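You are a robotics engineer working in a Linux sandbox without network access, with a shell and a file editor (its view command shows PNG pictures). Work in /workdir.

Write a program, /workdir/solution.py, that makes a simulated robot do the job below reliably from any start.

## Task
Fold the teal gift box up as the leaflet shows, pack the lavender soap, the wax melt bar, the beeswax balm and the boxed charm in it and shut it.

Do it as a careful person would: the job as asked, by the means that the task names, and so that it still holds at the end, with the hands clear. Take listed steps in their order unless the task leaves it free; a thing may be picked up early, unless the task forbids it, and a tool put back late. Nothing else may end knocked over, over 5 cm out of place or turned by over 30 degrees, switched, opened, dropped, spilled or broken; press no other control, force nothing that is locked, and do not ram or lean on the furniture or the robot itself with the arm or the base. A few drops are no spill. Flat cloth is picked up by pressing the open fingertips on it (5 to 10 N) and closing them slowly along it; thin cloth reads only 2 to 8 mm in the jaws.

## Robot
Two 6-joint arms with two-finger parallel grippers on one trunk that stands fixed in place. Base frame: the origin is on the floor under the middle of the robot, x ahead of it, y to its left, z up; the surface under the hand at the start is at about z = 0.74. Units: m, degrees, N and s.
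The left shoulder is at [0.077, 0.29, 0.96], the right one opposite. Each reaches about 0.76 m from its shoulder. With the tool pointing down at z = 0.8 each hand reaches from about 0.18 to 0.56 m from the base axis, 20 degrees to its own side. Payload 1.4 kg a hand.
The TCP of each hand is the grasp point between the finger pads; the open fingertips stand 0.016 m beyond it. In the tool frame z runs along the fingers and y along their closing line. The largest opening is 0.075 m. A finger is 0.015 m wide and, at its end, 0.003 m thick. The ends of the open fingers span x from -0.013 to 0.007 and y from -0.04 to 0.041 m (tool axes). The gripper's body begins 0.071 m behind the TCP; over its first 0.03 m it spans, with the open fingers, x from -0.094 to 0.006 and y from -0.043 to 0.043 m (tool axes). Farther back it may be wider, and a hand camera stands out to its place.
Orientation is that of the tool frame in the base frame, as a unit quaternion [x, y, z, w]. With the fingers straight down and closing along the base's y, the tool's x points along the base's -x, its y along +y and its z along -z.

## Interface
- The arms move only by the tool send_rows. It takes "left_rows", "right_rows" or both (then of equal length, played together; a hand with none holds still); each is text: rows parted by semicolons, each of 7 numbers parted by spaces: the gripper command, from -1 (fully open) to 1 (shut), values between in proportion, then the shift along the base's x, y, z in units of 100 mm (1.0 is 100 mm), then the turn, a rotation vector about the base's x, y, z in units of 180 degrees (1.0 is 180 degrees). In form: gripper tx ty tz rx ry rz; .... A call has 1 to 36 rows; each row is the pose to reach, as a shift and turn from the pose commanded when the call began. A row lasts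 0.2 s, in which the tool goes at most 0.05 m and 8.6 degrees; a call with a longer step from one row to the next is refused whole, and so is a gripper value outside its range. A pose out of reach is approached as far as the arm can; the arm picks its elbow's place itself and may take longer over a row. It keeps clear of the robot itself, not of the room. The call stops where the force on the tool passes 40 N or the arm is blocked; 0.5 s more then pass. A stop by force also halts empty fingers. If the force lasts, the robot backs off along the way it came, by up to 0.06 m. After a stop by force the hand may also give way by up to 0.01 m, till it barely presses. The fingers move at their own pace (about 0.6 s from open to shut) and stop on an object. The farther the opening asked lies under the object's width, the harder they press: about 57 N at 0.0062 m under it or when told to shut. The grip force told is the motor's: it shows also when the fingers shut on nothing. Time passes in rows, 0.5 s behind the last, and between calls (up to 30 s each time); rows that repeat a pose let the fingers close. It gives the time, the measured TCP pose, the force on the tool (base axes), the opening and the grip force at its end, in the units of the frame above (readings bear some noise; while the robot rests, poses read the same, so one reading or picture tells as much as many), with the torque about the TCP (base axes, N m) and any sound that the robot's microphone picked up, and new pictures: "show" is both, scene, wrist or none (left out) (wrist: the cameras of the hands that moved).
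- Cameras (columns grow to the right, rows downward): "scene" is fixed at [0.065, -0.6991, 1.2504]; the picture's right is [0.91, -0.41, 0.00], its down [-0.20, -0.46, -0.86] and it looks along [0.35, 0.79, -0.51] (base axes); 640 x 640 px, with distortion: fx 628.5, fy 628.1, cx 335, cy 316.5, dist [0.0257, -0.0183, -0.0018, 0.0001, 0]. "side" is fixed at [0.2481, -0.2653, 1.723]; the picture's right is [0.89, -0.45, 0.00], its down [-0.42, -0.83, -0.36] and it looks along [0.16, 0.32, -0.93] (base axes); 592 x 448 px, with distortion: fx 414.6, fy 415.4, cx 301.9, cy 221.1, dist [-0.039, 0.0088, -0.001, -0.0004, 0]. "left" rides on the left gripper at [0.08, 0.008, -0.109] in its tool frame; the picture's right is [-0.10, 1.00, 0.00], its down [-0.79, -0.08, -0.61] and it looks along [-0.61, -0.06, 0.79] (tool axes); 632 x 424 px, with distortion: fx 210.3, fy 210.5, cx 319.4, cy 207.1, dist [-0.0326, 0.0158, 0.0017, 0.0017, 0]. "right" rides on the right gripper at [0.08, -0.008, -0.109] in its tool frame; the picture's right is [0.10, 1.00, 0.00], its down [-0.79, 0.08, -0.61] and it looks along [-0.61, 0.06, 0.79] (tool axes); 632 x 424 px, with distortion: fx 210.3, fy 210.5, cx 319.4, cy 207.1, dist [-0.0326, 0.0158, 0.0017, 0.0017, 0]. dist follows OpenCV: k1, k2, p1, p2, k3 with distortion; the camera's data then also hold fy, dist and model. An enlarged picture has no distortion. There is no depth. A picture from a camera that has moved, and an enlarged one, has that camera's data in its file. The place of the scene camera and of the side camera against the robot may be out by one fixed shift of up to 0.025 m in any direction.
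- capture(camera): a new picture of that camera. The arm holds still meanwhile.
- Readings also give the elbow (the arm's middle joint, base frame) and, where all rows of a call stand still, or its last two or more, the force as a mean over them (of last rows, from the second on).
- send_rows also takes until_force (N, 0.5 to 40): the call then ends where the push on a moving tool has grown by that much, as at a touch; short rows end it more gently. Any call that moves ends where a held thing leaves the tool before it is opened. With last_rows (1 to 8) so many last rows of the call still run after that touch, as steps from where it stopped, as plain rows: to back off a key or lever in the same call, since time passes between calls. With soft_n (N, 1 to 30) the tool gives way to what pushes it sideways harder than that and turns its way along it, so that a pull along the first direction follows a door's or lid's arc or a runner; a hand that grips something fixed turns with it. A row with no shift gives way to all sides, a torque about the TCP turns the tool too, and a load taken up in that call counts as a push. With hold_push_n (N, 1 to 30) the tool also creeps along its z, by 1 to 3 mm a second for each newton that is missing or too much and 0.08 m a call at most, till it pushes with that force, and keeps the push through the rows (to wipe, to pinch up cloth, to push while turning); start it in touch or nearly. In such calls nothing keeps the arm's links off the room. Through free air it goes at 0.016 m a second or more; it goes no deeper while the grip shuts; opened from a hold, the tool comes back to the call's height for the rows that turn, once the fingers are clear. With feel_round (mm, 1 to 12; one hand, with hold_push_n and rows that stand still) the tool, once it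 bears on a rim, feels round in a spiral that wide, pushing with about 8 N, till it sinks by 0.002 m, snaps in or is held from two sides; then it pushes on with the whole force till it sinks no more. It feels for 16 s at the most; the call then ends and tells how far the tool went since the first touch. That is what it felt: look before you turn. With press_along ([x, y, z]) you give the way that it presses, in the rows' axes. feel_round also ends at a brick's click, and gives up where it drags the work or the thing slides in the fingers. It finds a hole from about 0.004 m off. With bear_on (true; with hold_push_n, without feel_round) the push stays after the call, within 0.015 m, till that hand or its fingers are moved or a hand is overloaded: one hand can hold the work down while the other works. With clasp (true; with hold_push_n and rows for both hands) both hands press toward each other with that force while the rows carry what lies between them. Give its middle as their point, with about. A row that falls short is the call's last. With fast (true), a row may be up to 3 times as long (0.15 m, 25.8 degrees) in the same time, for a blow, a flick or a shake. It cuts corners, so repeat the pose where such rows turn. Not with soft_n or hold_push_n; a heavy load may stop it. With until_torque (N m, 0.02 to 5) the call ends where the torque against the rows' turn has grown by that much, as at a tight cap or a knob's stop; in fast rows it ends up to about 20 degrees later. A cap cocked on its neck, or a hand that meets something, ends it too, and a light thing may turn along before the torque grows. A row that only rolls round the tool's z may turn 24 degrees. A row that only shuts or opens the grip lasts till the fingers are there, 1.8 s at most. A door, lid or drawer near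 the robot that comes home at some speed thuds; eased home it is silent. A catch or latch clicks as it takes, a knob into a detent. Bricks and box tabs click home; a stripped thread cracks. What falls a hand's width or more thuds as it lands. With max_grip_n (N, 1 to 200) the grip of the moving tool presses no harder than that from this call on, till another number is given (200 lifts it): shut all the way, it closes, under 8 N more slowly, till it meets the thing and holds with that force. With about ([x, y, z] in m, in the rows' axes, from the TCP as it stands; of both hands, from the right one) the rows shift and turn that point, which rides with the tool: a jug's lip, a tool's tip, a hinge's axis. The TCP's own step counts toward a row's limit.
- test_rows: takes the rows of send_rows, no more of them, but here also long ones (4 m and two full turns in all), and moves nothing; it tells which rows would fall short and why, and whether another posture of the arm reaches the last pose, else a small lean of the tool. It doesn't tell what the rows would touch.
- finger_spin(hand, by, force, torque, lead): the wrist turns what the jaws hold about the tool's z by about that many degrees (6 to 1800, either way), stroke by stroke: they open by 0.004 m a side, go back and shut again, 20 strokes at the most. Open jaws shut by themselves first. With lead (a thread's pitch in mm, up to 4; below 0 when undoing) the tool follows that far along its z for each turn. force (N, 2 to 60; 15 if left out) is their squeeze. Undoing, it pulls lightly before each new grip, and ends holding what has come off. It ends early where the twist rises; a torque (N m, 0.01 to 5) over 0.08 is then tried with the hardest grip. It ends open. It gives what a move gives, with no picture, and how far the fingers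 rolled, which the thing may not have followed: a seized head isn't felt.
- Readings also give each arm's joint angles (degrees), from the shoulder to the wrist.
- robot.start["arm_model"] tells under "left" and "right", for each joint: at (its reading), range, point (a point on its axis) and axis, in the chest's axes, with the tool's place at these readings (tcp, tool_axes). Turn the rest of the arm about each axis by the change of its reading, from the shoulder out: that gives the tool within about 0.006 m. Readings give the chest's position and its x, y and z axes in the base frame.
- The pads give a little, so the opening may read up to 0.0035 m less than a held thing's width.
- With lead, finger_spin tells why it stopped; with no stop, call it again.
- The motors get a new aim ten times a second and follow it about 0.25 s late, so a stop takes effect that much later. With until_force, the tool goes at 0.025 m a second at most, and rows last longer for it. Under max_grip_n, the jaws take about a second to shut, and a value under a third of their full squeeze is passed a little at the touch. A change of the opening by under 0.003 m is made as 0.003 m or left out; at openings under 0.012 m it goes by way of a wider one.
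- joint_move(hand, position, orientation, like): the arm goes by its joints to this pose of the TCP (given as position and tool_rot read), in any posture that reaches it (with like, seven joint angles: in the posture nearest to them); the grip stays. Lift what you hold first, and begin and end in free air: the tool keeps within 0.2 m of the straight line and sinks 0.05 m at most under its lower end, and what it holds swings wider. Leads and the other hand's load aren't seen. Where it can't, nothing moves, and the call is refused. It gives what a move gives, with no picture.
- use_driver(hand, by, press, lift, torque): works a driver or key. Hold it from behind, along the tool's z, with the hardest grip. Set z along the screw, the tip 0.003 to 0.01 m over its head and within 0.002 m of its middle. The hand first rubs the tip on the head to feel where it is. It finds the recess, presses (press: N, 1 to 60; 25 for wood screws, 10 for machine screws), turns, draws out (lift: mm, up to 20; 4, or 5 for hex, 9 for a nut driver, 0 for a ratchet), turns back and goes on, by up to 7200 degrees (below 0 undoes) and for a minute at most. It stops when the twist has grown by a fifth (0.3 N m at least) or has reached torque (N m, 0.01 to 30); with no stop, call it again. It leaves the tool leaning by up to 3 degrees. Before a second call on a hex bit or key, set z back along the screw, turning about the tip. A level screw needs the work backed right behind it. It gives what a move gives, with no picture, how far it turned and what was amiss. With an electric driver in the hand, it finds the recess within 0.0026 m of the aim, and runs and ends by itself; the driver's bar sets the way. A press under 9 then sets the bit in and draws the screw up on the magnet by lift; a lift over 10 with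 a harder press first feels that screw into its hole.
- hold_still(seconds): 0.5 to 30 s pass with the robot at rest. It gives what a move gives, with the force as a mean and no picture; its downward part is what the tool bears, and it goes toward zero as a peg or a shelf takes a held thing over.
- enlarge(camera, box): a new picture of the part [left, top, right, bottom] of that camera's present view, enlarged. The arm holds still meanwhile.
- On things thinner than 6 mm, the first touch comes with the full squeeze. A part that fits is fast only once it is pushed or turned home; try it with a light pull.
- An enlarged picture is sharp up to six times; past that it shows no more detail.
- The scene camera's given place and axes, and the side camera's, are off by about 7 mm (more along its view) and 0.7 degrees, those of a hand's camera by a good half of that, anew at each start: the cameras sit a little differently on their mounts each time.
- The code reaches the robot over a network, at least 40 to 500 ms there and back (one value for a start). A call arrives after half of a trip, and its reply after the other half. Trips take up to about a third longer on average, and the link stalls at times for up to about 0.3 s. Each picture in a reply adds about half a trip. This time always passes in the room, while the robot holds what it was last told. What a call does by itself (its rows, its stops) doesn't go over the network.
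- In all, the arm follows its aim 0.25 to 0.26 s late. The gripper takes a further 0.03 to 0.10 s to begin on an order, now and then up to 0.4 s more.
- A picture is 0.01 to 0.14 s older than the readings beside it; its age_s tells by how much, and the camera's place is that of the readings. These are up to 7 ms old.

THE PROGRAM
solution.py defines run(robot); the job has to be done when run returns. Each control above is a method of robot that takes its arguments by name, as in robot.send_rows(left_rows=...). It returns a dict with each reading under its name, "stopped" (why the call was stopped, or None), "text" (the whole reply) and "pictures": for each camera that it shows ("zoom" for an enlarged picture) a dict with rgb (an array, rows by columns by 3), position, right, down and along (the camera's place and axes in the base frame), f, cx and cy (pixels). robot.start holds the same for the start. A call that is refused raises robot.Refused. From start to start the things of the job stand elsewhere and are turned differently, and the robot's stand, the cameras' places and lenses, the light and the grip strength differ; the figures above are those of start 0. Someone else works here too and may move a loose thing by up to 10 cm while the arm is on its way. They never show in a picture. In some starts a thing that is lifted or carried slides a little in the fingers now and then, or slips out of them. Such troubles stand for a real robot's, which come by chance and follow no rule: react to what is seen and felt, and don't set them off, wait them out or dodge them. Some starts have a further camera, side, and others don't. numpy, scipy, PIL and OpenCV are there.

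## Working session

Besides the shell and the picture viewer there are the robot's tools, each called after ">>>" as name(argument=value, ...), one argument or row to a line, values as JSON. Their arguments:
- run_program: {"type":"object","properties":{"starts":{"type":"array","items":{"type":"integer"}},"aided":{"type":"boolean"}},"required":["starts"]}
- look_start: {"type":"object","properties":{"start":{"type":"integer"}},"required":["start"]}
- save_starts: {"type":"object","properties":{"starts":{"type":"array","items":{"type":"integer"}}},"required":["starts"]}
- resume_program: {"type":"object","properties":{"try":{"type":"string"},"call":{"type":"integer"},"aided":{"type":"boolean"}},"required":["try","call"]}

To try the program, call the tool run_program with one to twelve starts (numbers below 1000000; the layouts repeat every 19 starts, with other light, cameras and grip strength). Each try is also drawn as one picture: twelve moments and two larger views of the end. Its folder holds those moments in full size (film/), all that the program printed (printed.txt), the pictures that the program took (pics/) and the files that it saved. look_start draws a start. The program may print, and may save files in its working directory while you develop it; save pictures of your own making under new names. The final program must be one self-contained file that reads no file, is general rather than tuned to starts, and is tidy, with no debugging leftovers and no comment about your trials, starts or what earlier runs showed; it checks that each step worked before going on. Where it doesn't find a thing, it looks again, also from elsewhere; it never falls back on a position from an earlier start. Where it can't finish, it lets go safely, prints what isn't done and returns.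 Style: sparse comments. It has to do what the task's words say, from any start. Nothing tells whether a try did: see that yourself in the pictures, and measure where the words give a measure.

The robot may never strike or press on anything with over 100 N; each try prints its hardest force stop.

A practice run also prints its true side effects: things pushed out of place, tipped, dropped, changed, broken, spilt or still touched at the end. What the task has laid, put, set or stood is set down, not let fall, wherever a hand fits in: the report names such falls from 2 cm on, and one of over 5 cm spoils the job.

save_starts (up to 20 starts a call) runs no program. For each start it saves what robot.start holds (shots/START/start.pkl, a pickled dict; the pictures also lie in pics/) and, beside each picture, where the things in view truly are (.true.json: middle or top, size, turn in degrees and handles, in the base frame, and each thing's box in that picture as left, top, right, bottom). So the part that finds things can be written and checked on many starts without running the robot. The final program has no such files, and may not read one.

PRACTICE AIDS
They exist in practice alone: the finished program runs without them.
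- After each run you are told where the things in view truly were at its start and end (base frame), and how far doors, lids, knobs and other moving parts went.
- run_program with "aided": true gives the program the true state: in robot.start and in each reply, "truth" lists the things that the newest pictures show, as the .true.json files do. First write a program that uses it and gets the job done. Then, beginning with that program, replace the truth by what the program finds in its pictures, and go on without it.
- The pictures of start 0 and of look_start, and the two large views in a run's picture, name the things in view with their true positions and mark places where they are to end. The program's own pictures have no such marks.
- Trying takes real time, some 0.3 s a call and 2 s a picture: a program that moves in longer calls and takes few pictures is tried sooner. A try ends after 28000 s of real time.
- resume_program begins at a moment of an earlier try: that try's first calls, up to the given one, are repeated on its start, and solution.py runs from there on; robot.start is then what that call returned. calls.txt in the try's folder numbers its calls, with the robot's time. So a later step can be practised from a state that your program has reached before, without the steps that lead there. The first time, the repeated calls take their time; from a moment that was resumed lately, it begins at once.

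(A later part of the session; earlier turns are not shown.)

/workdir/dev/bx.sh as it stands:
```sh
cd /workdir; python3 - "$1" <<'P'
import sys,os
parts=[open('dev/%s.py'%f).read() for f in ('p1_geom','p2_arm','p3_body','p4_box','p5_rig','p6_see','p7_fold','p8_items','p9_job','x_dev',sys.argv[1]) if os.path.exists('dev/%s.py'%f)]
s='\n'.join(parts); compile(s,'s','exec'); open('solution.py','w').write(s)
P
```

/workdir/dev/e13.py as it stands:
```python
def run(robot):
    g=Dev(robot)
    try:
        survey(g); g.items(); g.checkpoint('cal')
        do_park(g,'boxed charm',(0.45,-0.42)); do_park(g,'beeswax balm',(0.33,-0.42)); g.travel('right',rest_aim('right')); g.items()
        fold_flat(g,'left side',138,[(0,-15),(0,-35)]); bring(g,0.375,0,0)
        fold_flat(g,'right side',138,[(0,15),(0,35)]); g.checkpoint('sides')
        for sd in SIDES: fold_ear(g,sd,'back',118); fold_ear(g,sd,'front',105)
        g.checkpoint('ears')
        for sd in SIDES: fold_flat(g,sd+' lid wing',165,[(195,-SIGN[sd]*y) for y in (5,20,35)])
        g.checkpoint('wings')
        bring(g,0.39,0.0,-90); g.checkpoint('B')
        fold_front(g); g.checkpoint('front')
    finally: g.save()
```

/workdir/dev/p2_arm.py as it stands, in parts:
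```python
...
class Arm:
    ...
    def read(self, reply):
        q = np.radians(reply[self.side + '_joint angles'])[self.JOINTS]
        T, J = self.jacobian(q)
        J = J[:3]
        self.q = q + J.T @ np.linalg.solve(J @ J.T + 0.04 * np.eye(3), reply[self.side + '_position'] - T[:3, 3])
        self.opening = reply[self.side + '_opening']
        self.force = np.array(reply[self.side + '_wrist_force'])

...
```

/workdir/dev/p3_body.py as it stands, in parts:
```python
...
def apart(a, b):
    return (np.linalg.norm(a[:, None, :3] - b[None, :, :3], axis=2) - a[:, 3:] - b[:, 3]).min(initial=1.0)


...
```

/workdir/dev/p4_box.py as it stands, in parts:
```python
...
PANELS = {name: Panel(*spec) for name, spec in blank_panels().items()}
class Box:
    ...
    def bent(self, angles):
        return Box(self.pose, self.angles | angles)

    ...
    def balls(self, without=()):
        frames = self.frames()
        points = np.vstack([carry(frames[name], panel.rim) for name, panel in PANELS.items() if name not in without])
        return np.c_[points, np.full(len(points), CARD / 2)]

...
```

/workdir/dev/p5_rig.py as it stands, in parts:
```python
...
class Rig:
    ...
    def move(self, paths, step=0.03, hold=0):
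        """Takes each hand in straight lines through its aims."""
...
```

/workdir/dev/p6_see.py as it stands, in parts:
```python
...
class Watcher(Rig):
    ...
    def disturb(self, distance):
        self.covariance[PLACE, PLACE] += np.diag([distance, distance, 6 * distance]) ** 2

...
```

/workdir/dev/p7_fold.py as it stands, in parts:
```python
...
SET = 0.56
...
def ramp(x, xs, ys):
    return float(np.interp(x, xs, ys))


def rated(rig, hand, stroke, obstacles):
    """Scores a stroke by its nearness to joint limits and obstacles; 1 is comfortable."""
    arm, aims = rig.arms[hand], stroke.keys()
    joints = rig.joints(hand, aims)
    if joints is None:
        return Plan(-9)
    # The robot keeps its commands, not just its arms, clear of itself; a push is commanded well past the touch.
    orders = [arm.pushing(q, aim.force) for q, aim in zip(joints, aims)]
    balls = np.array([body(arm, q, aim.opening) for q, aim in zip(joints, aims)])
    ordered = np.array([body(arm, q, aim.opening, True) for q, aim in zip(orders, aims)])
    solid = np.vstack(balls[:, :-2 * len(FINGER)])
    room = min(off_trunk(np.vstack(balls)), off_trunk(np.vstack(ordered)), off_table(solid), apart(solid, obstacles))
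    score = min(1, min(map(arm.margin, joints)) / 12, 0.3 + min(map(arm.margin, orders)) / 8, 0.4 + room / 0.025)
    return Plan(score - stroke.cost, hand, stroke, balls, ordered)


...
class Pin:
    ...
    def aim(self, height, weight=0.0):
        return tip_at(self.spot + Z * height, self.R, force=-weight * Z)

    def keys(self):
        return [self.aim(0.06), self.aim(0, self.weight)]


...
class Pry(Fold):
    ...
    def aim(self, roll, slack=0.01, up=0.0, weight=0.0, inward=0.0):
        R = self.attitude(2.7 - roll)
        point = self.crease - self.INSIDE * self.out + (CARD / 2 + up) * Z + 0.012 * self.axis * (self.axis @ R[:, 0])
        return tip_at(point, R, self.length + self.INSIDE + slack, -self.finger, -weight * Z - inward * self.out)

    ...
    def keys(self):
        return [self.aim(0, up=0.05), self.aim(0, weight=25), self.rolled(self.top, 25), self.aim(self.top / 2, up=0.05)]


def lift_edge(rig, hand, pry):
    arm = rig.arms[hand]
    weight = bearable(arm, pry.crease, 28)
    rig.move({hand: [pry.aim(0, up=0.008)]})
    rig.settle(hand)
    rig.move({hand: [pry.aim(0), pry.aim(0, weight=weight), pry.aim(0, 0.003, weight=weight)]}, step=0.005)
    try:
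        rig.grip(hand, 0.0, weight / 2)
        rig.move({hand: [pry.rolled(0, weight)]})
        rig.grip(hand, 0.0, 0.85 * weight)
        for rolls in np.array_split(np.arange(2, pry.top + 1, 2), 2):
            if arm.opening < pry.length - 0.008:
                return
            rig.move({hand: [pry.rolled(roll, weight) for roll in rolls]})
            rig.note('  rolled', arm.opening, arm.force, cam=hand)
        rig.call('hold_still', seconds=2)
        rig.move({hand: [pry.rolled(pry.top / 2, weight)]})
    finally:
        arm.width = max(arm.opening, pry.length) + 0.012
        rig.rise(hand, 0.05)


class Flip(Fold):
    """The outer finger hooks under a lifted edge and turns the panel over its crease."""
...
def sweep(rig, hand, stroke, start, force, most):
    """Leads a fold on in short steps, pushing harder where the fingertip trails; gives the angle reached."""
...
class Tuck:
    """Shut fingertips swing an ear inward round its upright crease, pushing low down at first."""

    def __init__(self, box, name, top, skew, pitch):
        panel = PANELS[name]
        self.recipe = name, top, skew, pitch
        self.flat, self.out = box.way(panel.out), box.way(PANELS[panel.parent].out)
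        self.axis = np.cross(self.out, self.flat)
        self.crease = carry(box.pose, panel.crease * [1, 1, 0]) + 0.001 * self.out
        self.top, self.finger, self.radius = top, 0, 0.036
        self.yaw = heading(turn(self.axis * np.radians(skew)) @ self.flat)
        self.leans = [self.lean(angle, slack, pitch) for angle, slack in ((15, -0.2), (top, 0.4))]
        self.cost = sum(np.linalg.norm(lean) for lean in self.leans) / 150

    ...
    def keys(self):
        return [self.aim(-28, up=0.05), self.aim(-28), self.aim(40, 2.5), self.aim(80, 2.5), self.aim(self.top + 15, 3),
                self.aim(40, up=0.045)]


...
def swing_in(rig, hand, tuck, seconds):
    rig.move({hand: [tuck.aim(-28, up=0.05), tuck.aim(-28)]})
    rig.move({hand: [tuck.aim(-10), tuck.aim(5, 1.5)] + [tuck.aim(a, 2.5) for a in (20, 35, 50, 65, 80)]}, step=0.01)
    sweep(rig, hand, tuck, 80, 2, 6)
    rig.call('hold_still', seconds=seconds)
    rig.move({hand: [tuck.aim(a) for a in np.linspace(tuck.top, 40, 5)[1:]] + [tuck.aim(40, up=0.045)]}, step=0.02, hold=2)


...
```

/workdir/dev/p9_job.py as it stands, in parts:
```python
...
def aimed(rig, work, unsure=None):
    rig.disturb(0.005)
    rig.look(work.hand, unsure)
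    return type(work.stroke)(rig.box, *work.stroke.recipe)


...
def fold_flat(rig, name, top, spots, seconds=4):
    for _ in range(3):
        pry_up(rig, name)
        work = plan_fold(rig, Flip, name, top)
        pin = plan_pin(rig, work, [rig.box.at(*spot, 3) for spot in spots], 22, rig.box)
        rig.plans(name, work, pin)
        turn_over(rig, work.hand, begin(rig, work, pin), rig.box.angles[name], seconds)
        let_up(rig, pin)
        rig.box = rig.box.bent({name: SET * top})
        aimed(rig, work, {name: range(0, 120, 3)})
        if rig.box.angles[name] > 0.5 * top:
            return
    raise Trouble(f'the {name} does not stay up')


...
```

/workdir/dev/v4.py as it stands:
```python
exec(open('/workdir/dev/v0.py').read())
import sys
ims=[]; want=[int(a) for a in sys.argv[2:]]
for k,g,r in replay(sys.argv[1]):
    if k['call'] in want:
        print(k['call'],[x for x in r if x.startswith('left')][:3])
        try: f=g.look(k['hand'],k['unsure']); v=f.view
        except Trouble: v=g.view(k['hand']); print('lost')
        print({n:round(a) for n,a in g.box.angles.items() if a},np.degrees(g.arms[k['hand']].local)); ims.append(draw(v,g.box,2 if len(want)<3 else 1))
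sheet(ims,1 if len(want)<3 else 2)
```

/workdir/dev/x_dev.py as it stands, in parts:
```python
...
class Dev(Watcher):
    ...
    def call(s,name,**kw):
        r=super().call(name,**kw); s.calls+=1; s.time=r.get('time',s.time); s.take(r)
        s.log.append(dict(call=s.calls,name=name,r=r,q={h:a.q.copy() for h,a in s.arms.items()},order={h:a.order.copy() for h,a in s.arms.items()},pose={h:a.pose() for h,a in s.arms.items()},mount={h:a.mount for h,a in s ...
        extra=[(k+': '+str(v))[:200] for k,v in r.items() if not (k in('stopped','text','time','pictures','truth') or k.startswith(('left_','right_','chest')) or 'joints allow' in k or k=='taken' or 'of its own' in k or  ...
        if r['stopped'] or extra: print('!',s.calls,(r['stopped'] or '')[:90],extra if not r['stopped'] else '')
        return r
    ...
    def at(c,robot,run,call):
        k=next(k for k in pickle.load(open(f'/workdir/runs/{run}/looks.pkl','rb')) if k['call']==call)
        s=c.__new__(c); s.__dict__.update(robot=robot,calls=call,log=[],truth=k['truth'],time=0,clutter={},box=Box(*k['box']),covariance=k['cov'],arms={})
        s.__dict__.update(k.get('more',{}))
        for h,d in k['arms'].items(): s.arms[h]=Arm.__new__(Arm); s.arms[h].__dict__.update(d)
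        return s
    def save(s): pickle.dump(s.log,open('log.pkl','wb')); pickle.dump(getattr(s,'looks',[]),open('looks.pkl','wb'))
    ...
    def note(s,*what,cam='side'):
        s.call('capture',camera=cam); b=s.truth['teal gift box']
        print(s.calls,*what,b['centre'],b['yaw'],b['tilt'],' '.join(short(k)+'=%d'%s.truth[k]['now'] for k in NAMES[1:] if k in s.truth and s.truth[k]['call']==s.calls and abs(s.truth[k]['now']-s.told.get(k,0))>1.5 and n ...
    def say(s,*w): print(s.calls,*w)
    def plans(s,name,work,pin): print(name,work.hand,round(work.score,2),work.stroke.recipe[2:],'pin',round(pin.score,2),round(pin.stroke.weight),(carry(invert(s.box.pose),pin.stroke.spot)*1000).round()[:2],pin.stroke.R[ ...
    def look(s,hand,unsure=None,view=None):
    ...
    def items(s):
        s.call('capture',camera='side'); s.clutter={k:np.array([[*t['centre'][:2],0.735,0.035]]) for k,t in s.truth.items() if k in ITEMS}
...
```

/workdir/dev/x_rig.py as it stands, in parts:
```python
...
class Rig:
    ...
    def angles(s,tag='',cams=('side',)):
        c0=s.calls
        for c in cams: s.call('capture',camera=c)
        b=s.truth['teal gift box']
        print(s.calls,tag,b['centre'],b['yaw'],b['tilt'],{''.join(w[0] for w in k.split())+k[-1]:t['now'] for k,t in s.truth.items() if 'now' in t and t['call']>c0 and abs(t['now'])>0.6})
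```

>>> resume_program(
  try="039_start11",
  call=242,
  aided=true,
)

```text
start 11: the program ran to its end; ended at 506 s after 52 calls; force stops 0; side effects: gw box inner is still touched; picture: runs/048_start11/film.png
truly, at the start (base frame, m): teal gift box middle [0.321, -0.014, 0.741], turned -98.0 degrees; lavender soap middle [0.537, 0.291, 0.749], turned 97.0 degrees; teal gift box inside top [0.323, -0.014, 0.743], turned -98.0 degrees; wax melt bar middle [0.45, 0.259, 0.748], turned 10.0 degrees; beeswax balm middle [0.235, -0.243, 0.749], turned 24.0 degrees; boxed charm middle [0.4, -0.397, 0.748], turned -47.0 degrees; teal gift box right side middle [0.305, -0.127, 0.741], turned to 0.0 degrees (shut 90.0, open 0.0); teal gift box left side middle [0.337, 0.099, 0.741], turned to 0.0 degrees (shut 90.0, open 0.0); teal gift box left front ear middle [0.236, 0.113, 0.741], turned to -0.0 degrees (shut 90.0, open 0.0); teal gift box right back ear middle [0.403, -0.141, 0.741], turned to 0.0 degrees (shut 90.0, open 0.0); teal gift box right front ear middle [0.204, -0.113, 0.741], turned to -0.0 degrees (shut 90.0, open 0.0); teal gift box left back ear middle [0.435, 0.085, 0.741], turned to 0.0 degrees (shut 90.0, open 0.0); teal gift box front wall middle [0.223, 0.0, 0.741], turned to -0.0 degrees (shut 90.0, open 0.0); teal gift box wall top middle [0.197, 0.004, 0.741], turned to -0.0 degrees (shut 90.0, open 0.0); teal gift box back wall middle [0.419, -0.028, 0.741], turned to -0.0 degrees (shut 90.0, open 0.0); teal gift box inner wall middle [0.172, 0.007, 0.741], turned to -0.0 degrees (shut 90.0, open 0.0)
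truly, at the end (base frame, m): teal gift box middle [0.389, -0.003, 0.742], turned -178.0 degrees; lavender soap middle [0.537, 0.291, 0.749], turned 97.0 degrees; teal gift box inside top [0.389, -0.005, 0.743], turned -178.0 degrees; wax melt bar middle [0.45, 0.259, 0.748], turned 10.0 degrees; beeswax balm middle [0.331, -0.417, 0.749], turned 24.0 degrees; boxed charm middle [0.453, -0.417, 0.748], turned -46.0 degrees; teal gift box inner wall middle [0.386, 0.087, 0.808], turned to 10.2 degrees (shut 90.0, open 0.0); teal gift box wall top middle [0.385, 0.095, 0.784], turned to 39.5 degrees (shut 90.0, open 0.0); teal gift box front wall middle [0.386, 0.085, 0.761], turned to 60.0 degrees (shut 90.0, open 0.0); teal gift box right front ear middle [0.319, 0.071, 0.768], turned to 82.9 degrees (shut 90.0, open 0.0); teal gift box left front ear middle [0.453, 0.076, 0.768], turned to 83.1 degrees (shut 90.0, open 0.0); teal gift box right back ear middle [0.322, -0.082, 0.767], turned to 82.6 degrees (shut 90.0, open 0.0); teal gift box left back ear middle [0.461, -0.075, 0.767], turned to 87.9 degrees (shut 90.0, open 0.0); teal gift box back wall middle [0.392, -0.102, 0.742], turned to -0.0 degrees (shut 90.0, open 0.0); teal gift box right side middle [0.294, -0.006, 0.764], turned to 81.4 degrees (shut 90.0, open 0.0); teal gift box left side middle [0.484, 0.0, 0.764], turned to 81.7 degrees (shut 90.0, open 0.0)
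truly, parts that move: teal gift box right side turns from 90 (shut) to 0 (open) degrees: 0 at the start, 0 to 84 on the way, 81.4 at the end; teal gift box left side turns from 90 (shut) to 0 (open) degrees: 0 at the start, 0 to 84 on the way, 81.7 at the end; teal gift box left front ear turns from 90 (shut) to 0 (open) degrees: -0 at the start, -0 to 121.7 on the way, 83.1 at the end; teal gift box right back ear turns from 90 (shut) to 0 (open) degrees: 0 at the start, 0 to 82.6 on the way, 82.6 at the end; teal gift box right front ear turns from 90 (shut) to 0 (open) degrees: -0 at the start, -0 to 122 on the way, 82.9 at the end; teal gift box left back ear turns from 90 (shut) to 0 (open) degrees: 0 at the start, 0 to 87.9 on the way, 87.9 at the end; teal gift box front wall turns from 90 (shut) to 0 (open) degrees: -0 at the start, -0 to 95.7 on the way, 60 at the end; teal gift box wall top turns from 90 (shut) to 0 (open) degrees: -0 at the start, -0.1 to 74 on the way, 39.5 at the end
245  look r 166/179 [-1  1 -1] 
247   grip 0.0023
249  look l 232/240 [-3 -1 -1] 
252 lifted right side [0.387, 0.001, 0.756] -178.0 9 lfer=75 lber=87 rse=65 rfer=76 rber=82 rlwg=100
255 lowered [0.388, -0.002, 0.742] -178.0 0 fwl=6 wtp=3 iwl=3 rse=74
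257 led [0.388, -0.002, 0.742] -178.0 0 fwl=48 wtp=8 iwl=7
261  look l 240/301 [-2  0  0] fwl=25/23~1 rlwg=96/100~2
front left 1.0 (0, 1, 8) pin 0.77 22 [30.  0.] [ 0.2   0.43 -0.88]
266  look l 199/208 [0 2 0] 
checkpoint pinned call 266 t 479.7
269 110 [-59.04   1.56  82.54] [0.389, -0.002, 0.741] -178.0 0 fwl=94 wtp=11 iwl=9 lse=75 lfer=109 rfer=106
271 140 [-42.56   1.56  71.6 ] [0.389, -0.002, 0.741] -178.0 0 wtp=36 iwl=12 lfer=113 rfer=110
273 180 [-39.99   2.38  61.87] [0.389, -0.002, 0.741] -178.0 0 wtp=50 rse=76 rfer=114
275 0.042 [-42.32   2.12  57.73] [-2.9  1.8 17.6] [0.389, -0.002, 0.741] -178.0 0 wtp=54 iwl=14 lfer=117 rfer=117
277 0.032 [-41.19   2.12  54.98] [-3.6  2.8 21.3] [0.389, -0.002, 0.741] -178.0 0 iwl=20 lse=78 lfer=119 rse=78 rfer=120
279 0.022 [-40.75   2.28  53.16] [-3.2  4.4 25.7] [0.389, -0.002, 0.741] -178.0 0 iwl=22
281 0.012 [-41.18   1.46  49.85] [-2.7  3.7 27.2] [0.389, -0.002, 0.741] -178.0 0 iwl=25 lse=80 lfer=121 rse=80 rfer=122
checkpoint plunged call 281 t 495.9
283 clamp [-45.45   4.58  52.93] 0.0145 [0.389, -0.002, 0.741] -178.0 0 wtp=59 iwl=21
285 squeezed 15 [-52.81   6.18  52.05] 0.0 [0.389, -0.002, 0.741] -178.0 0 fwl=93 wtp=62 iwl=19 lse=82 lfer=118 rse=82 rfer=118
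287 squeezed 25 [-52.73   6.16  51.99] 0.0 [0.389, -0.002, 0.741] -178.0 0 
289 squeezed 35 [-52.83   6.16  51.9 ] 0.0 [0.389, -0.002, 0.741] -178.0 0 
292 free [0.389, -0.002, 0.741] -178.0 0 fwl=63 wtp=40 iwl=10 lfer=83 rfer=83
294  look l 151/183 [0 0 0] fwl=53/60~1 wtp=90/40~4 iwl=90/10~4 rfer=74/83~2
checkpoint front call 294 t 505.6
```

```bash
cd /workdir/dev; cat > e15.py <<'P'
def run(robot):
    g=Dev.at(robot,'044_start11',128); g.say=lambda *a:0
    try:
        g.disturb(0.005); g.look('right'); h='right'
        for k,(top,sec) in enumerate(((138,4),(138,30),(138,4),(145,4),(150,4),(160,4),(160,30))):
            f=Flip(g.box,'right side',top,0,-1,8)
            if k==0: g.move({h:[f.aim(10, back=0.012), f.aim(10), f.aim(12, 3)]}, step=0.008)
            sweep(g,h,f,12 if k==0 else 60,5,12); g.call('hold_still',seconds=sec); g.note('held',top,sec)
            g.move({h:[f.aim(top-20,2)]+[f.aim(a) for a in np.arange(top-40,50,-15)]},step=0.02,hold=6); g.note('   rest')
    finally: g.save()
P
sh /workdir/dev/bx.sh e15
```

```text
(no output)
```

>>> resume_program(
  try="044_start11",
  call=128,
  aided=true,
)

```text
start 11: the program ran to its end; ended at 394 s after 78 calls; force stops 0; side effects: gw box is still touched; picture: runs/049_start11/film.png
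truly, at the start (base frame, m): teal gift box middle [0.321, -0.014, 0.741], turned -98.0 degrees; lavender soap middle [0.537, 0.291, 0.749], turned 97.0 degrees; teal gift box inside top [0.323, -0.014, 0.743], turned -98.0 degrees; wax melt bar middle [0.45, 0.259, 0.748], turned 10.0 degrees; beeswax balm middle [0.235, -0.243, 0.749], turned 24.0 degrees; boxed charm middle [0.4, -0.397, 0.748], turned -47.0 degrees; teal gift box right side middle [0.305, -0.127, 0.741], turned to 0.0 degrees (shut 90.0, open 0.0); teal gift box left side middle [0.337, 0.099, 0.741], turned to 0.0 degrees (shut 90.0, open 0.0); teal gift box left front ear middle [0.236, 0.113, 0.741], turned to -0.0 degrees (shut 90.0, open 0.0); teal gift box right back ear middle [0.403, -0.141, 0.741], turned to 0.0 degrees (shut 90.0, open 0.0); teal gift box right front ear middle [0.204, -0.113, 0.741], turned to -0.0 degrees (shut 90.0, open 0.0); teal gift box left back ear middle [0.435, 0.085, 0.741], turned to 0.0 degrees (shut 90.0, open 0.0); teal gift box front wall middle [0.223, 0.0, 0.741], turned to -0.0 degrees (shut 90.0, open 0.0); teal gift box wall top middle [0.197, 0.004, 0.741], turned to -0.0 degrees (shut 90.0, open 0.0); teal gift box back wall middle [0.419, -0.028, 0.741], turned to -0.0 degrees (shut 90.0, open 0.0); teal gift box inner wall middle [0.172, 0.007, 0.741], turned to -0.0 degrees (shut 90.0, open 0.0)
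truly, at the end (base frame, m): teal gift box middle [0.378, 0.03, 0.741], turned -89.0 degrees; lavender soap middle [0.537, 0.291, 0.749], turned 97.0 degrees; teal gift box inside top [0.379, 0.03, 0.743], turned -89.0 degrees; wax melt bar middle [0.45, 0.259, 0.748], turned 10.0 degrees; beeswax balm middle [0.333, -0.418, 0.749], turned 23.0 degrees; boxed charm middle [0.452, -0.416, 0.748], turned -46.0 degrees; teal gift box right side middle [0.38, -0.059, 0.764], turned to 95.2 degrees (shut 90.0, open 0.0); teal gift box left side middle [0.376, 0.122, 0.764], turned to 90.4 degrees (shut 90.0, open 0.0); teal gift box right front ear middle [0.286, -0.08, 0.766], turned to -41.9 degrees (shut 90.0, open 0.0); teal gift box front wall middle [0.278, 0.028, 0.742], turned to 0.0 degrees (shut 90.0, open 0.0); teal gift box right back ear middle [0.472, -0.074, 0.765], turned to -42.0 degrees (shut 90.0, open 0.0); teal gift box back wall middle [0.477, 0.033, 0.742], turned to 0.0 degrees (shut 90.0, open 0.0); teal gift box wall top middle [0.253, 0.027, 0.742], turned to -0.0 degrees (shut 90.0, open 0.0); teal gift box left back ear middle [0.467, 0.141, 0.764], turned to -41.7 degrees (shut 90.0, open 0.0); teal gift box left front ear middle [0.281, 0.138, 0.764], turned to -41.5 degrees (shut 90.0, open 0.0); teal gift box inner wall middle [0.227, 0.027, 0.742], turned to -0.0 degrees (shut 90.0, open 0.0)
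truly, parts that move: teal gift box right side turns from 90 (shut) to 0 (open) degrees: 0 at the start, 0 to 159.1 on the way, 95.2 at the end; teal gift box left side turns from 90 (shut) to 0 (open) degrees: 0 at the start, 0 to 160 on the way, 90.4 at the end; teal gift box left front ear turns from 90 (shut) to 0 (open) degrees: -0 at the start, -76.2 to -0 on the way, -41.5 at the end; teal gift box right back ear turns from 90 (shut) to 0 (open) degrees: 0 at the start, -73.6 to 0.2 on the way, -42 at the end; teal gift box right front ear turns from 90 (shut) to 0 (open) degrees: -0 at the start, -73.6 to 0.4 on the way, -41.9 at the end; teal gift box left back ear turns from 90 (shut) to 0 (open) degrees: 0 at the start, -76.2 to 0.1 on the way, -41.7 at the end; teal gift box front wall turns from 90 (shut) to 0 (open) degrees: -0 at the start, -0 to 0.3 on the way, 0 at the end; teal gift box wall top turns from 90 (shut) to 0 (open) degrees: -0 at the start, -0 to -0 on the way, -0 at the end
129  look r 110/129 [-3  1  0] lfer=0/-42~0 lber=0/-42~0
139 held 138 4 [0.377, 0.03, 0.741] -89.0 0 lse=90 lfer=-41 lber=-41 rse=137 rfer=-7 rber=-7
141    rest [0.377, 0.03, 0.741] -89.0 0 rse=80 rfer=0 rber=0
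148 held 138 30 [0.377, 0.03, 0.741] -89.0 0 rse=138 rfer=-9 rber=-9
150    rest [0.377, 0.03, 0.741] -89.0 0 rse=82 rfer=0 rber=0
156 held 138 4 [0.377, 0.03, 0.741] -89.0 0 rse=138 rfer=-7 rber=-7
158    rest [0.377, 0.03, 0.741] -89.0 0 rse=82 rfer=0 rber=0
167 held 145 4 [0.377, 0.03, 0.741] -89.0 0 rse=145 rfer=-25 rber=-25
169    rest [0.377, 0.03, 0.741] -89.0 0 rse=86 rfer=-10 rber=-10
180 held 150 4 [0.377, 0.03, 0.741] -89.0 0 rse=154 rfer=-58 rber=-58
182    rest [0.377, 0.03, 0.741] -89.0 0 rse=91 rfer=-27 rber=-27
192 held 160 4 [0.378, 0.03, 0.741] -89.0 0 rse=159 rfer=-73 rber=-72
194    rest [0.378, 0.03, 0.741] -89.0 0 rse=94 rfer=-40 rber=-40
204 held 160 30 [0.378, 0.03, 0.741] -89.0 0 rse=159 rfer=-73 rber=-73
206    rest [0.378, 0.03, 0.741] -89.0 0 rse=95 rfer=-41 rber=-42
```

```bash
cd /workdir/dev; python3 - <<'P'
s=open('p7_fold.py').read()
s=s.replace('''    score = min(1, min(map(arm.margin, joints)) / 12''','''    room = min([room] + [apart(balls[k], obstacles) + 0.006 for k in getattr(stroke, 'UNTOUCHED', ())])
    score = min(1, min(map(arm.margin, joints)) / 12''')
s=s.replace('''pushing low down at first."""
''','''pushing low down at first."""
    UNTOUCHED = 1,
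''')
s=s.replace("        self.top, self.finger, self.radius = top, 0, 0.036\n","        self.top, self.finger, self.radius, self.start = top, 0, 0.036, box.angles[name] - 26\n")
s=s.replace("return [self.aim(-28, up=0.05), self.aim(-28), self.aim(40, 2.5), self.aim(80, 2.5), self.aim(self.top + 15, 3),\n                self.aim(40, up=0.045)]",
"return [self.aim(self.start, up=0.05), self.aim(self.start), self.aim(40, 2.5), self.aim(80, 2.5),\n                self.aim(self.top + 15, 3), self.aim(40, up=0.045)]")
s=s.replace('''    rig.move({hand: [tuck.aim(-28, up=0.05), tuck.aim(-28)]})
    rig.move({hand: [tuck.aim(-10), tuck.aim(5, 1.5)] + [tuck.aim(a, 2.5) for a in (20, 35, 50, 65, 80)]}, step=0.01)
''','''    rig.move({hand: tuck.keys()[:2]})
    rig.move({hand: [tuck.aim(a, ramp(a - tuck.start, [18, 48], [0, 2.5])) for a in np.linspace(tuck.start, 80, 9)]},
             step=0.012)
''')
open('p7_fold.py','w').write(s)
s=open('p9_job.py').read()
s=s.replace('''        rig.box = rig.box.bent({name: SET * top})
        aimed(rig, work, {name: range(0, 120, 3)})
''','''        # Folded nearly flat, a side bends its ears back against the card under them.
        ears = [ear for ear, panel in PANELS.items() if panel.parent == name and ear.endswith('ear')]
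        rig.box = rig.box.bent({name: SET * top} | dict.fromkeys(ears, -40))
        aimed(rig, work, {name: range(0, 120, 3)} | dict.fromkeys(ears, range(-60, 10, 4)))
''')
s=s.replace("aimed(rig, work, {name: range(0, 120, 3)})\n\n\ndef bring","aimed(rig, work, {name: range(-60, 120, 3)})\n\n\ndef bring")
open('p9_job.py','w').write(s)
s=open('e13.py').read().replace(",138,[(0,-15),(0,-35)])",",156,[(0,-25),(0,-45)],8)").replace(",138,[(0,15),(0,35)])",",156,[(0,25),(0,45)],8)")
open('e13.py','w').write(s)
s=open('x_dev.py').read()
s=s.replace("    def say(s,*w): print(s.calls,*w)","    def say(s,*w):\n        if 'sweep' not in w[0] or s.loud: print(s.calls,*w)").replace("    told={}\n","    told={}; loud=False\n")
open('x_dev.py','w').write(s)
P
sed -i "s/            rig.note('  rolled', arm.opening, arm.force, cam=hand)/            rig.say('  rolled', arm.opening)/" p7_fold.py; cat e13.py; sh /workdir/dev/bx.sh e13
```

```text
def run(robot):
    g=Dev(robot)
    try:
        survey(g); g.items(); g.checkpoint('cal')
        do_park(g,'boxed charm',(0.45,-0.42)); do_park(g,'beeswax balm',(0.33,-0.42)); g.travel('right',rest_aim('right')); g.items()
        fold_flat(g,'left side',156,[(0,-25),(0,-45)],8); bring(g,0.375,0,0)
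        fold_flat(g,'right side',156,[(0,25),(0,45)],8); g.checkpoint('sides')
        for sd in SIDES: fold_ear(g,sd,'back',118); fold_ear(g,sd,'front',105)
        g.checkpoint('ears')
        for sd in SIDES: fold_flat(g,sd+' lid wing',165,[(195,-SIGN[sd]*y) for y in (5,20,35)])
        g.checkpoint('wings')
        bring(g,0.39,0.0,-90); g.checkpoint('B')
        fold_front(g); g.checkpoint('front')
    finally: g.save()
```

>>> run_program(
  starts=[6,11],
  aided=true,
)

```text
start 6: the program crashed; ended at 210 s after 110 calls; force stops 0; side effects: none; picture: runs/050_start6/film.png
truly, at the start (base frame, m): teal gift box middle [0.386, -0.015, 0.741], turned -100.0 degrees; lavender soap middle [0.34, 0.211, 0.749], turned -44.0 degrees; teal gift box inside top [0.388, -0.015, 0.743], turned -100.0 degrees; wax melt bar middle [0.445, 0.23, 0.748], turned -3.0 degrees; beeswax balm middle [0.358, -0.214, 0.749], turned -13.0 degrees; boxed charm middle [0.567, -0.224, 0.748], turned -34.0 degrees; teal gift box right front ear middle [0.267, -0.11, 0.741], turned to -0.0 degrees (shut 90.0, open 0.0); teal gift box left front ear middle [0.305, 0.115, 0.741], turned to -0.0 degrees (shut 90.0, open 0.0); teal gift box right side middle [0.367, -0.127, 0.741], turned to 0.0 degrees (shut 90.0, open 0.0); teal gift box left side middle [0.406, 0.098, 0.741], turned to 0.0 degrees (shut 90.0, open 0.0); teal gift box front wall middle [0.288, 0.002, 0.741], turned to -0.0 degrees (shut 90.0, open 0.0); teal gift box wall top middle [0.263, 0.006, 0.741], turned to -0.0 degrees (shut 90.0, open 0.0); teal gift box inner wall middle [0.238, 0.011, 0.741], turned to -0.0 degrees (shut 90.0, open 0.0); teal gift box right back ear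 middle [0.464, -0.144, 0.741], turned to 0.0 degrees (shut 90.0, open 0.0); teal gift box left back ear middle [0.503, 0.081, 0.741], turned to 0.0 degrees (shut 90.0, open 0.0); teal gift box back wall middle [0.484, -0.032, 0.741], turned to -0.0 degrees (shut 90.0, open 0.0)
truly, at the end (base frame, m): teal gift box middle [0.382, -0.073, 0.742], turned -103.0 degrees; lavender soap middle [0.34, 0.211, 0.749], turned -44.0 degrees; teal gift box inside top [0.384, -0.073, 0.743], turned -103.0 degrees; wax melt bar middle [0.445, 0.23, 0.748], turned -3.0 degrees; beeswax balm middle [0.331, -0.418, 0.749], turned -14.0 degrees; boxed charm middle [0.45, -0.419, 0.748], turned -34.0 degrees; teal gift box left side middle [0.402, 0.018, 0.764], turned to 86.5 degrees (shut 90.0, open 0.0); teal gift box left front ear middle [0.315, 0.057, 0.763], turned to -42.6 degrees (shut 90.0, open 0.0); teal gift box left back ear middle [0.496, 0.014, 0.763], turned to -42.6 degrees (shut 90.0, open 0.0); teal gift box front wall middle [0.285, -0.051, 0.742], turned to 0.1 degrees (shut 90.0, open 0.0); teal gift box back wall middle [0.479, -0.095, 0.742], turned to 0.0 degrees (shut 90.0, open 0.0); teal gift box wall top middle [0.26, -0.046, 0.742], turned to 0.0 degrees (shut 90.0, open 0.0); teal gift box inner wall middle [0.235, -0.04, 0.742], turned to -0.0 degrees (shut 90.0, open 0.0); teal gift box right side middle [0.357, -0.184, 0.742], turned to 0.0 degrees (shut 90.0, open 0.0); teal gift box left lid wing middle [0.596, -0.014, 0.742], turned to 0.0 degrees (shut 90.0, open 0.0); teal gift box lid middle [0.571, -0.115, 0.742], turned to -0.0 degrees (shut 90.0, open 0.0)
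truly, parts that move: teal gift box right front ear turns from 90 (shut) to 0 (open) degrees: -0 at the start, -0 to 0.1 on the way, 0.1 at the end; teal gift box left front ear turns from 90 (shut) to 0 (open) degrees: -0 at the start, -75.9 to -0 on the way, -42.6 at the end; teal gift box right side turns from 90 (shut) to 0 (open) degrees: 0 at the start, 0 to 0 on the way, 0 at the end; teal gift box left side turns from 90 (shut) to 0 (open) degrees: 0 at the start, 0 to 159.9 on the way, 86.5 at the end; teal gift box front wall turns from 90 (shut) to 0 (open) degrees: -0 at the start, -0 to 0.2 on the way, 0.1 at the end; teal gift box wall top turns from 90 (shut) to 0 (open) degrees: -0 at the start, -0 to -0 on the way, 0 at the end; teal gift box inner wall turns from 90 (shut) to 0 (open) degrees: -0 at the start, -0 to -0 on the way, -0 at the end; teal gift box right back ear turns from 90 (shut) to 0 (open) degrees: 0 at the start, 0 to 0 on the way, 0 at the end
3  look l 253/264 [7 3 2] 
4  look r 258/260 [7 3 2] 
8  look l 189/198 [7 1 0] 
10  look l 162/178 [7 1 0] 
12  look l 228/249 [6 1 0] 
14  look l 134/136 [6 1 0] 
18  look r 145/172 [5 2 0] 
21  look r 157/170 [4 2 0] 
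23  look r 258/274 [3 2 0] 
25  look r 177/183 [3 2 0] 
checkpoint cal call 27 t 48.3
boxed charm 0.0366
beeswax balm 0.0462
41 pry left side left 1.0 (0, 1, 8)
43  look l 166/181 [6 1 0] 
51   rolled 0.0561
52   rolled 0.0531
56  look l 159/171 [6 2 0] lse=4/8~3
56 pry left side left 1.0 (0, 1, 8)
58  look l 164/177 [6 3 0] lse=4/8~2
66   rolled 0.0528
67   rolled 0.0426
71  look l 160/176 [ 5  2 -1] lse=7/12~3
71 pry left side left 1.0 (0, 1, 8)
73  look l 162/175 [6 2 0] lse=7/12~2
81   rolled 0.0548
82   rolled 0.0455
86  look l 158/177 [4 1 0] lse=8/13~3
left side left 1.0 (0, 1, 8) pin 0.93 22 [ -0. -25.] [ 0.1   0.14 -0.98]
92  look l 122/153 [ 5 -1  0] 
107  look l 182/194 [5 3 1] lse=86/86~1 lfer=-39/-43~5 lber=-39/-43~6
107 haul left left side 0.93
Traceback (most recent call last):
  File "solution.py", line 1445, in run
    fold_flat(g,'left side',156,[(0,-25),(0,-45)],8); bring(g,0.375,0,0)
                                                      ~~~~~^^^^^^^^^^^^^
  File "solution.py", line 1376, in bring
    drag(rig, plan.hand, plan.stroke)
    ~~~~^^^^^^^^^^^^^^^^^^^^^^^^^^^^^
  File "solution.py", line 1253, in drag
    take_wall(rig, hand, haul)
    ~~~~~~~~~^^^^^^^^^^^^^^^^^
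  File "solution.py", line 1240, in take_wall
    rig.look(hand)
    ~~~~~~~~^^^^^^
  File "solution.py", line 1421, in look
    fit=super().look(hand,unsure,view); t=s.truth.get('teal gift box'); e=''
  File "solution.py", line 813, in look
    raise Trouble('the box is not seen where it should be')
<run_path>.Trouble: the box is not seen where it should be

start 11: the program crashed; ended at 537 s after 279 calls; force stops 0; side effects: none; picture: runs/050_start11/film.png
truly, at the start (base frame, m): teal gift box middle [0.321, -0.014, 0.741], turned -98.0 degrees; lavender soap middle [0.537, 0.291, 0.749], turned 97.0 degrees; teal gift box inside top [0.323, -0.014, 0.743], turned -98.0 degrees; wax melt bar middle [0.45, 0.259, 0.748], turned 10.0 degrees; beeswax balm middle [0.235, -0.243, 0.749], turned 24.0 degrees; boxed charm middle [0.4, -0.397, 0.748], turned -47.0 degrees; teal gift box right side middle [0.305, -0.127, 0.741], turned to 0.0 degrees (shut 90.0, open 0.0); teal gift box left side middle [0.337, 0.099, 0.741], turned to 0.0 degrees (shut 90.0, open 0.0); teal gift box left front ear middle [0.236, 0.113, 0.741], turned to -0.0 degrees (shut 90.0, open 0.0); teal gift box right back ear middle [0.403, -0.141, 0.741], turned to 0.0 degrees (shut 90.0, open 0.0); teal gift box right front ear middle [0.204, -0.113, 0.741], turned to -0.0 degrees (shut 90.0, open 0.0); teal gift box left back ear middle [0.435, 0.085, 0.741], turned to 0.0 degrees (shut 90.0, open 0.0); teal gift box front wall middle [0.223, 0.0, 0.741], turned to -0.0 degrees (shut 90.0, open 0.0); teal gift box wall top middle [0.197, 0.004, 0.741], turned to -0.0 degrees (shut 90.0, open 0.0); teal gift box back wall middle [0.419, -0.028, 0.741], turned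 to -0.0 degrees (shut 90.0, open 0.0); teal gift box inner wall middle [0.172, 0.007, 0.741], turned to -0.0 degrees (shut 90.0, open 0.0)
truly, at the end (base frame, m): teal gift box middle [0.376, 0.021, 0.742], turned -89.0 degrees; lavender soap middle [0.537, 0.291, 0.749], turned 97.0 degrees; teal gift box inside top [0.378, 0.021, 0.743], turned -89.0 degrees; wax melt bar middle [0.45, 0.259, 0.748], turned 10.0 degrees; beeswax balm middle [0.333, -0.417, 0.749], turned 23.0 degrees; boxed charm middle [0.473, -0.351, 0.748], turned -43.0 degrees; teal gift box right front ear middle [0.298, -0.044, 0.764], turned to 77.3 degrees (shut 90.0, open 0.0); teal gift box left lid wing middle [0.571, 0.128, 0.742], turned to 0.2 degrees (shut 90.0, open 0.0); teal gift box left back ear middle [0.447, 0.089, 0.765], turned to 92.9 degrees (shut 90.0, open 0.0); teal gift box front wall middle [0.277, 0.02, 0.742], turned to 0.2 degrees (shut 90.0, open 0.0); teal gift box wall top middle [0.251, 0.019, 0.742], turned to -0.0 degrees (shut 90.0, open 0.0); teal gift box inner wall middle [0.226, 0.019, 0.742], turned to -0.0 degrees (shut 90.0, open 0.0); teal gift box lid middle [0.569, 0.024, 0.742], turned to 0.0 degrees (shut 90.0, open 0.0); teal gift box right side middle [0.378, -0.071, 0.764], turned to 89.5 degrees (shut 90.0, open 0.0); teal gift box back wall middle [0.475, 0.023, 0.742], turned to -0.0 degrees (shut 90.0, open 0.0); teal gift box left front ear middle [0.296, 0.084, 0.765], turned to 78.6 degrees (shut 90.0, open 0.0)
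truly, parts that move: teal gift box right side turns from 90 (shut) to 0 (open) degrees: 0 at the start, 0 to 159.5 on the way, 89.5 at the end; teal gift box left side turns from 90 (shut) to 0 (open) degrees: 0 at the start, 0 to 159.8 on the way, 88.3 at the end; teal gift box left front ear turns from 90 (shut) to 0 (open) degrees: -0 at the start, -75.8 to 136.7 on the way, 78.6 at the end; teal gift box right back ear turns from 90 (shut) to 0 (open) degrees: 0 at the start, -74.8 to 150.7 on the way, 85.6 at the end; teal gift box right front ear turns from 90 (shut) to 0 (open) degrees: -0 at the start, -74.8 to 134.8 on the way, 77.3 at the end; teal gift box left back ear turns from 90 (shut) to 0 (open) degrees: 0 at the start, -75.7 to 163.1 on the way, 92.9 at the end; teal gift box front wall turns from 90 (shut) to 0 (open) degrees: -0 at the start, -0 to 0.4 on the way, 0.2 at the end; teal gift box wall top turns from 90 (shut) to 0 (open) degrees: -0 at the start, -0 to -0 on the way, -0 at the end
 r 127/157 [ 1  1 -1] 
151  look r 213/223 [ 1 -1 -1] rse=85/86~1 rfer=-43/-42~3 rber=-30/-42~7
checkpoint sides call 151 t 288.4
left back ear left 0.88 (-75, array([-0.,  0.,  0.])) pin 0.8 14 [150. -40.] [ 0.27  0.34 -0.9 ]
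156  look l 141/157 [-3  2 -1] rber=-30/-42~4
165  look l 157/182 [-4  4 -1] lber=91/93~1 rber=-30/-42~4
left front ear left 0.76 (-120, array([-0.,  0.,  0.])) pin 0.98 14 [ 25. -35.] [-0.05  0.17 -0.98]
171  look l 202/212 [-1  0 -1] rber=-31/-42~4
179  look l 219/226 [1 1 0] lfer=77/79~1 rber=-31/-42~4
right back ear right 0.87 (-75, array([-10.31,  -6.13,   0.  ])) pin 0.85 14 [150.  40.] [ 0.12 -0.25 -0.96]
185  look r 106/113 [-2  2 -1] rber=-31/-42~4
193  look r 129/143 [-2  1 -1] rber=86/86~1
right front ear right 0.76 (-120, array([-0., -0.,  0.])) pin 0.98 14 [25. 35.] [-0.06 -0.16 -0.98]
199  look r 157/217 [ 0  1 -1] 
207  look r 209/224 [ 0  0 -1] rfer=75/78~1
checkpoint ears call 207 t 410.1
207 pry left lid wing left 0.89 (-0.02, 1, 22)
209  look l 138/143 [-1  3  0] 
217   rolled 0.0162
219  look l 137/143 [-2  3 -1] llwg=0/0~2
219 pry left lid wing left 0.89 (-0.02, 1, 22)
221  look l 136/143 [-3  3 -1] 
229   rolled 0.0261
231  look l 135/143 [-2  4 -1] llwg=-0/0~2
231 pry left lid wing left 0.89 (-0.02, 1, 22)
233  look l 135/140 [-2  4 -1] 
241   rolled 0.0235
243  look l 136/143 [-2  3 -1] llwg=0/0~2
243 pry left lid wing left 0.89 (-0.02, 1, 22)
245  look l 137/142 [-2  4 -1] 
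253   rolled 0.0246
255  look l 135/143 [-2  3 -1] llwg=-0/0~2
255 pry left lid wing left 0.89 (-0.02, 1, 22)
257  look l 136/141 [-2  4 -1] 
265   rolled 0.0177
267  look l 137/146 [-2  3 -1] llwg=-0/0~2
267 pry left lid wing left 0.89 (-0.02, 1, 22)
269  look l 135/140 [-2  4 -1] 
277   rolled 0.0232
279  look l 135/142 [-2  3 -1] llwg=-1/0~2
Traceback (most recent call last):
  File "solution.py", line 1449, in run
    for sd in SIDES: fold_flat(g,sd+' lid wing',165,[(195,-SIGN[sd]*y) for y in (5,20,35)])
                     ~~~~~~~~~^^^^^^^^^^^^^^^^^^^^^^^^^^^^^^^^^^^^^^^^^^^^^^^^^^^^^^^^^^^^^
  File "solution.py", line 1306, in fold_flat
    pry_up(rig, name)
    ~~~~~~^^^^^^^^^^^
  File "solution.py", line 1295, in pry_up
    raise Trouble(f'the {name} does not lift')
<run_path>.Trouble: the left lid wing does not lift
```

```bash
cd /workdir/dev; cat v0.py; tail -3 ../runs/050_start6/calls.txt | cut -c1-100; python3 v4.py 050_start6 110
```

```text
exec(open('/workdir/solution.py').read())
import glob
def draw(view,box,z=1.5):
    im=cv2.resize(view.rgb.astype('u1'),None,fx=z,fy=z); m=expected_marks(view,box)
    if len(m.owner):
        o,f=responses(view,m,2)
        for p,s,r in zip(m.pixel,m.stripe,f.max(1)): cv2.circle(im,tuple(int(v) for v in (p+.5)*z),1,((255,255,0) if s else (255,255,255)) if r>0.3 else (255,0,0),-1)
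    return im
def sheet(ims,cols,out='/tmp/m.png'):
    h=max(i.shape[0] for i in ims); w=max(i.shape[1] for i in ims); S=np.zeros((h*((len(ims)+cols-1)//cols),w*cols,3),'u1')
    for k,i in enumerate(ims): S[k//cols*h:k//cols*h+i.shape[0],k%cols*w:k%cols*w+i.shape[1]]=i
    cv2.imwrite(out,S[...,::-1])
def wrist_views(run,ck):
    g=Dev.resume(None,ck); L=pickle.load(open(f'/workdir/runs/{run}/log.pkl','rb')); op={h:0 for h in SIDES}
    for k,l in enumerate(L):
        for h in SIDES: op[h]=l['r'].get(h+'_opening',op[h])
        for h,pic in l['r'].get('pictures',{}).items():
            if h in SIDES and l['name']=='capture':
                for m in L[k:k+2]: g.take(m['r'])
                bl=np.vstack([body(g.arms[s],l['q'][s],op[s]) for s in SIDES]); pose=l['pose'][h]@l['mount'][h]
                bl=bl[np.linalg.norm(bl[:,:3]-pose[:3,3],axis=1)>bl[:,3]+0.03]
                yield l['call'],h,View(pic,pose,bl),g.true_box(),l
            else: g.take(l['r'])
def replay(run):
    L={l['call']:l for l in pickle.load(open(f'/workdir/runs/{run}/log.pkl','rb'))}
    for k in pickle.load(open(f'/workdir/runs/{run}/looks.pkl','rb')):
        g=Watcher.__new__(Watcher); g.arms={}; g.clutter={}
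        for h,d in k['arms'].items(): g.arms[h]=Arm.__new__(Arm); g.arms[h].__dict__.update(d)
        g.box=Box(*k['box']); g.covariance=k['cov']; r=L[k['call']]['r']; g.call=lambda *a,r=r,**kw:r
        yield k,g,r
def exact_box(T,call):
    P=[];Q=[]; b=T['teal gift box']; ang={n:t['now'] for n,t in T.items() if 'now' in t}
    return Box(frame([*b['centre'][:2],TABLE],rz(b['yaw']+90)),ang)
108 207.7 s send_rows
109 209.8 s send_rows
110 209.9 s capture
110 []
lost
{'left side': 86, 'left front ear': -39, 'left back ear': -39} [0. 0. 0. 0. 0. 0.]
```

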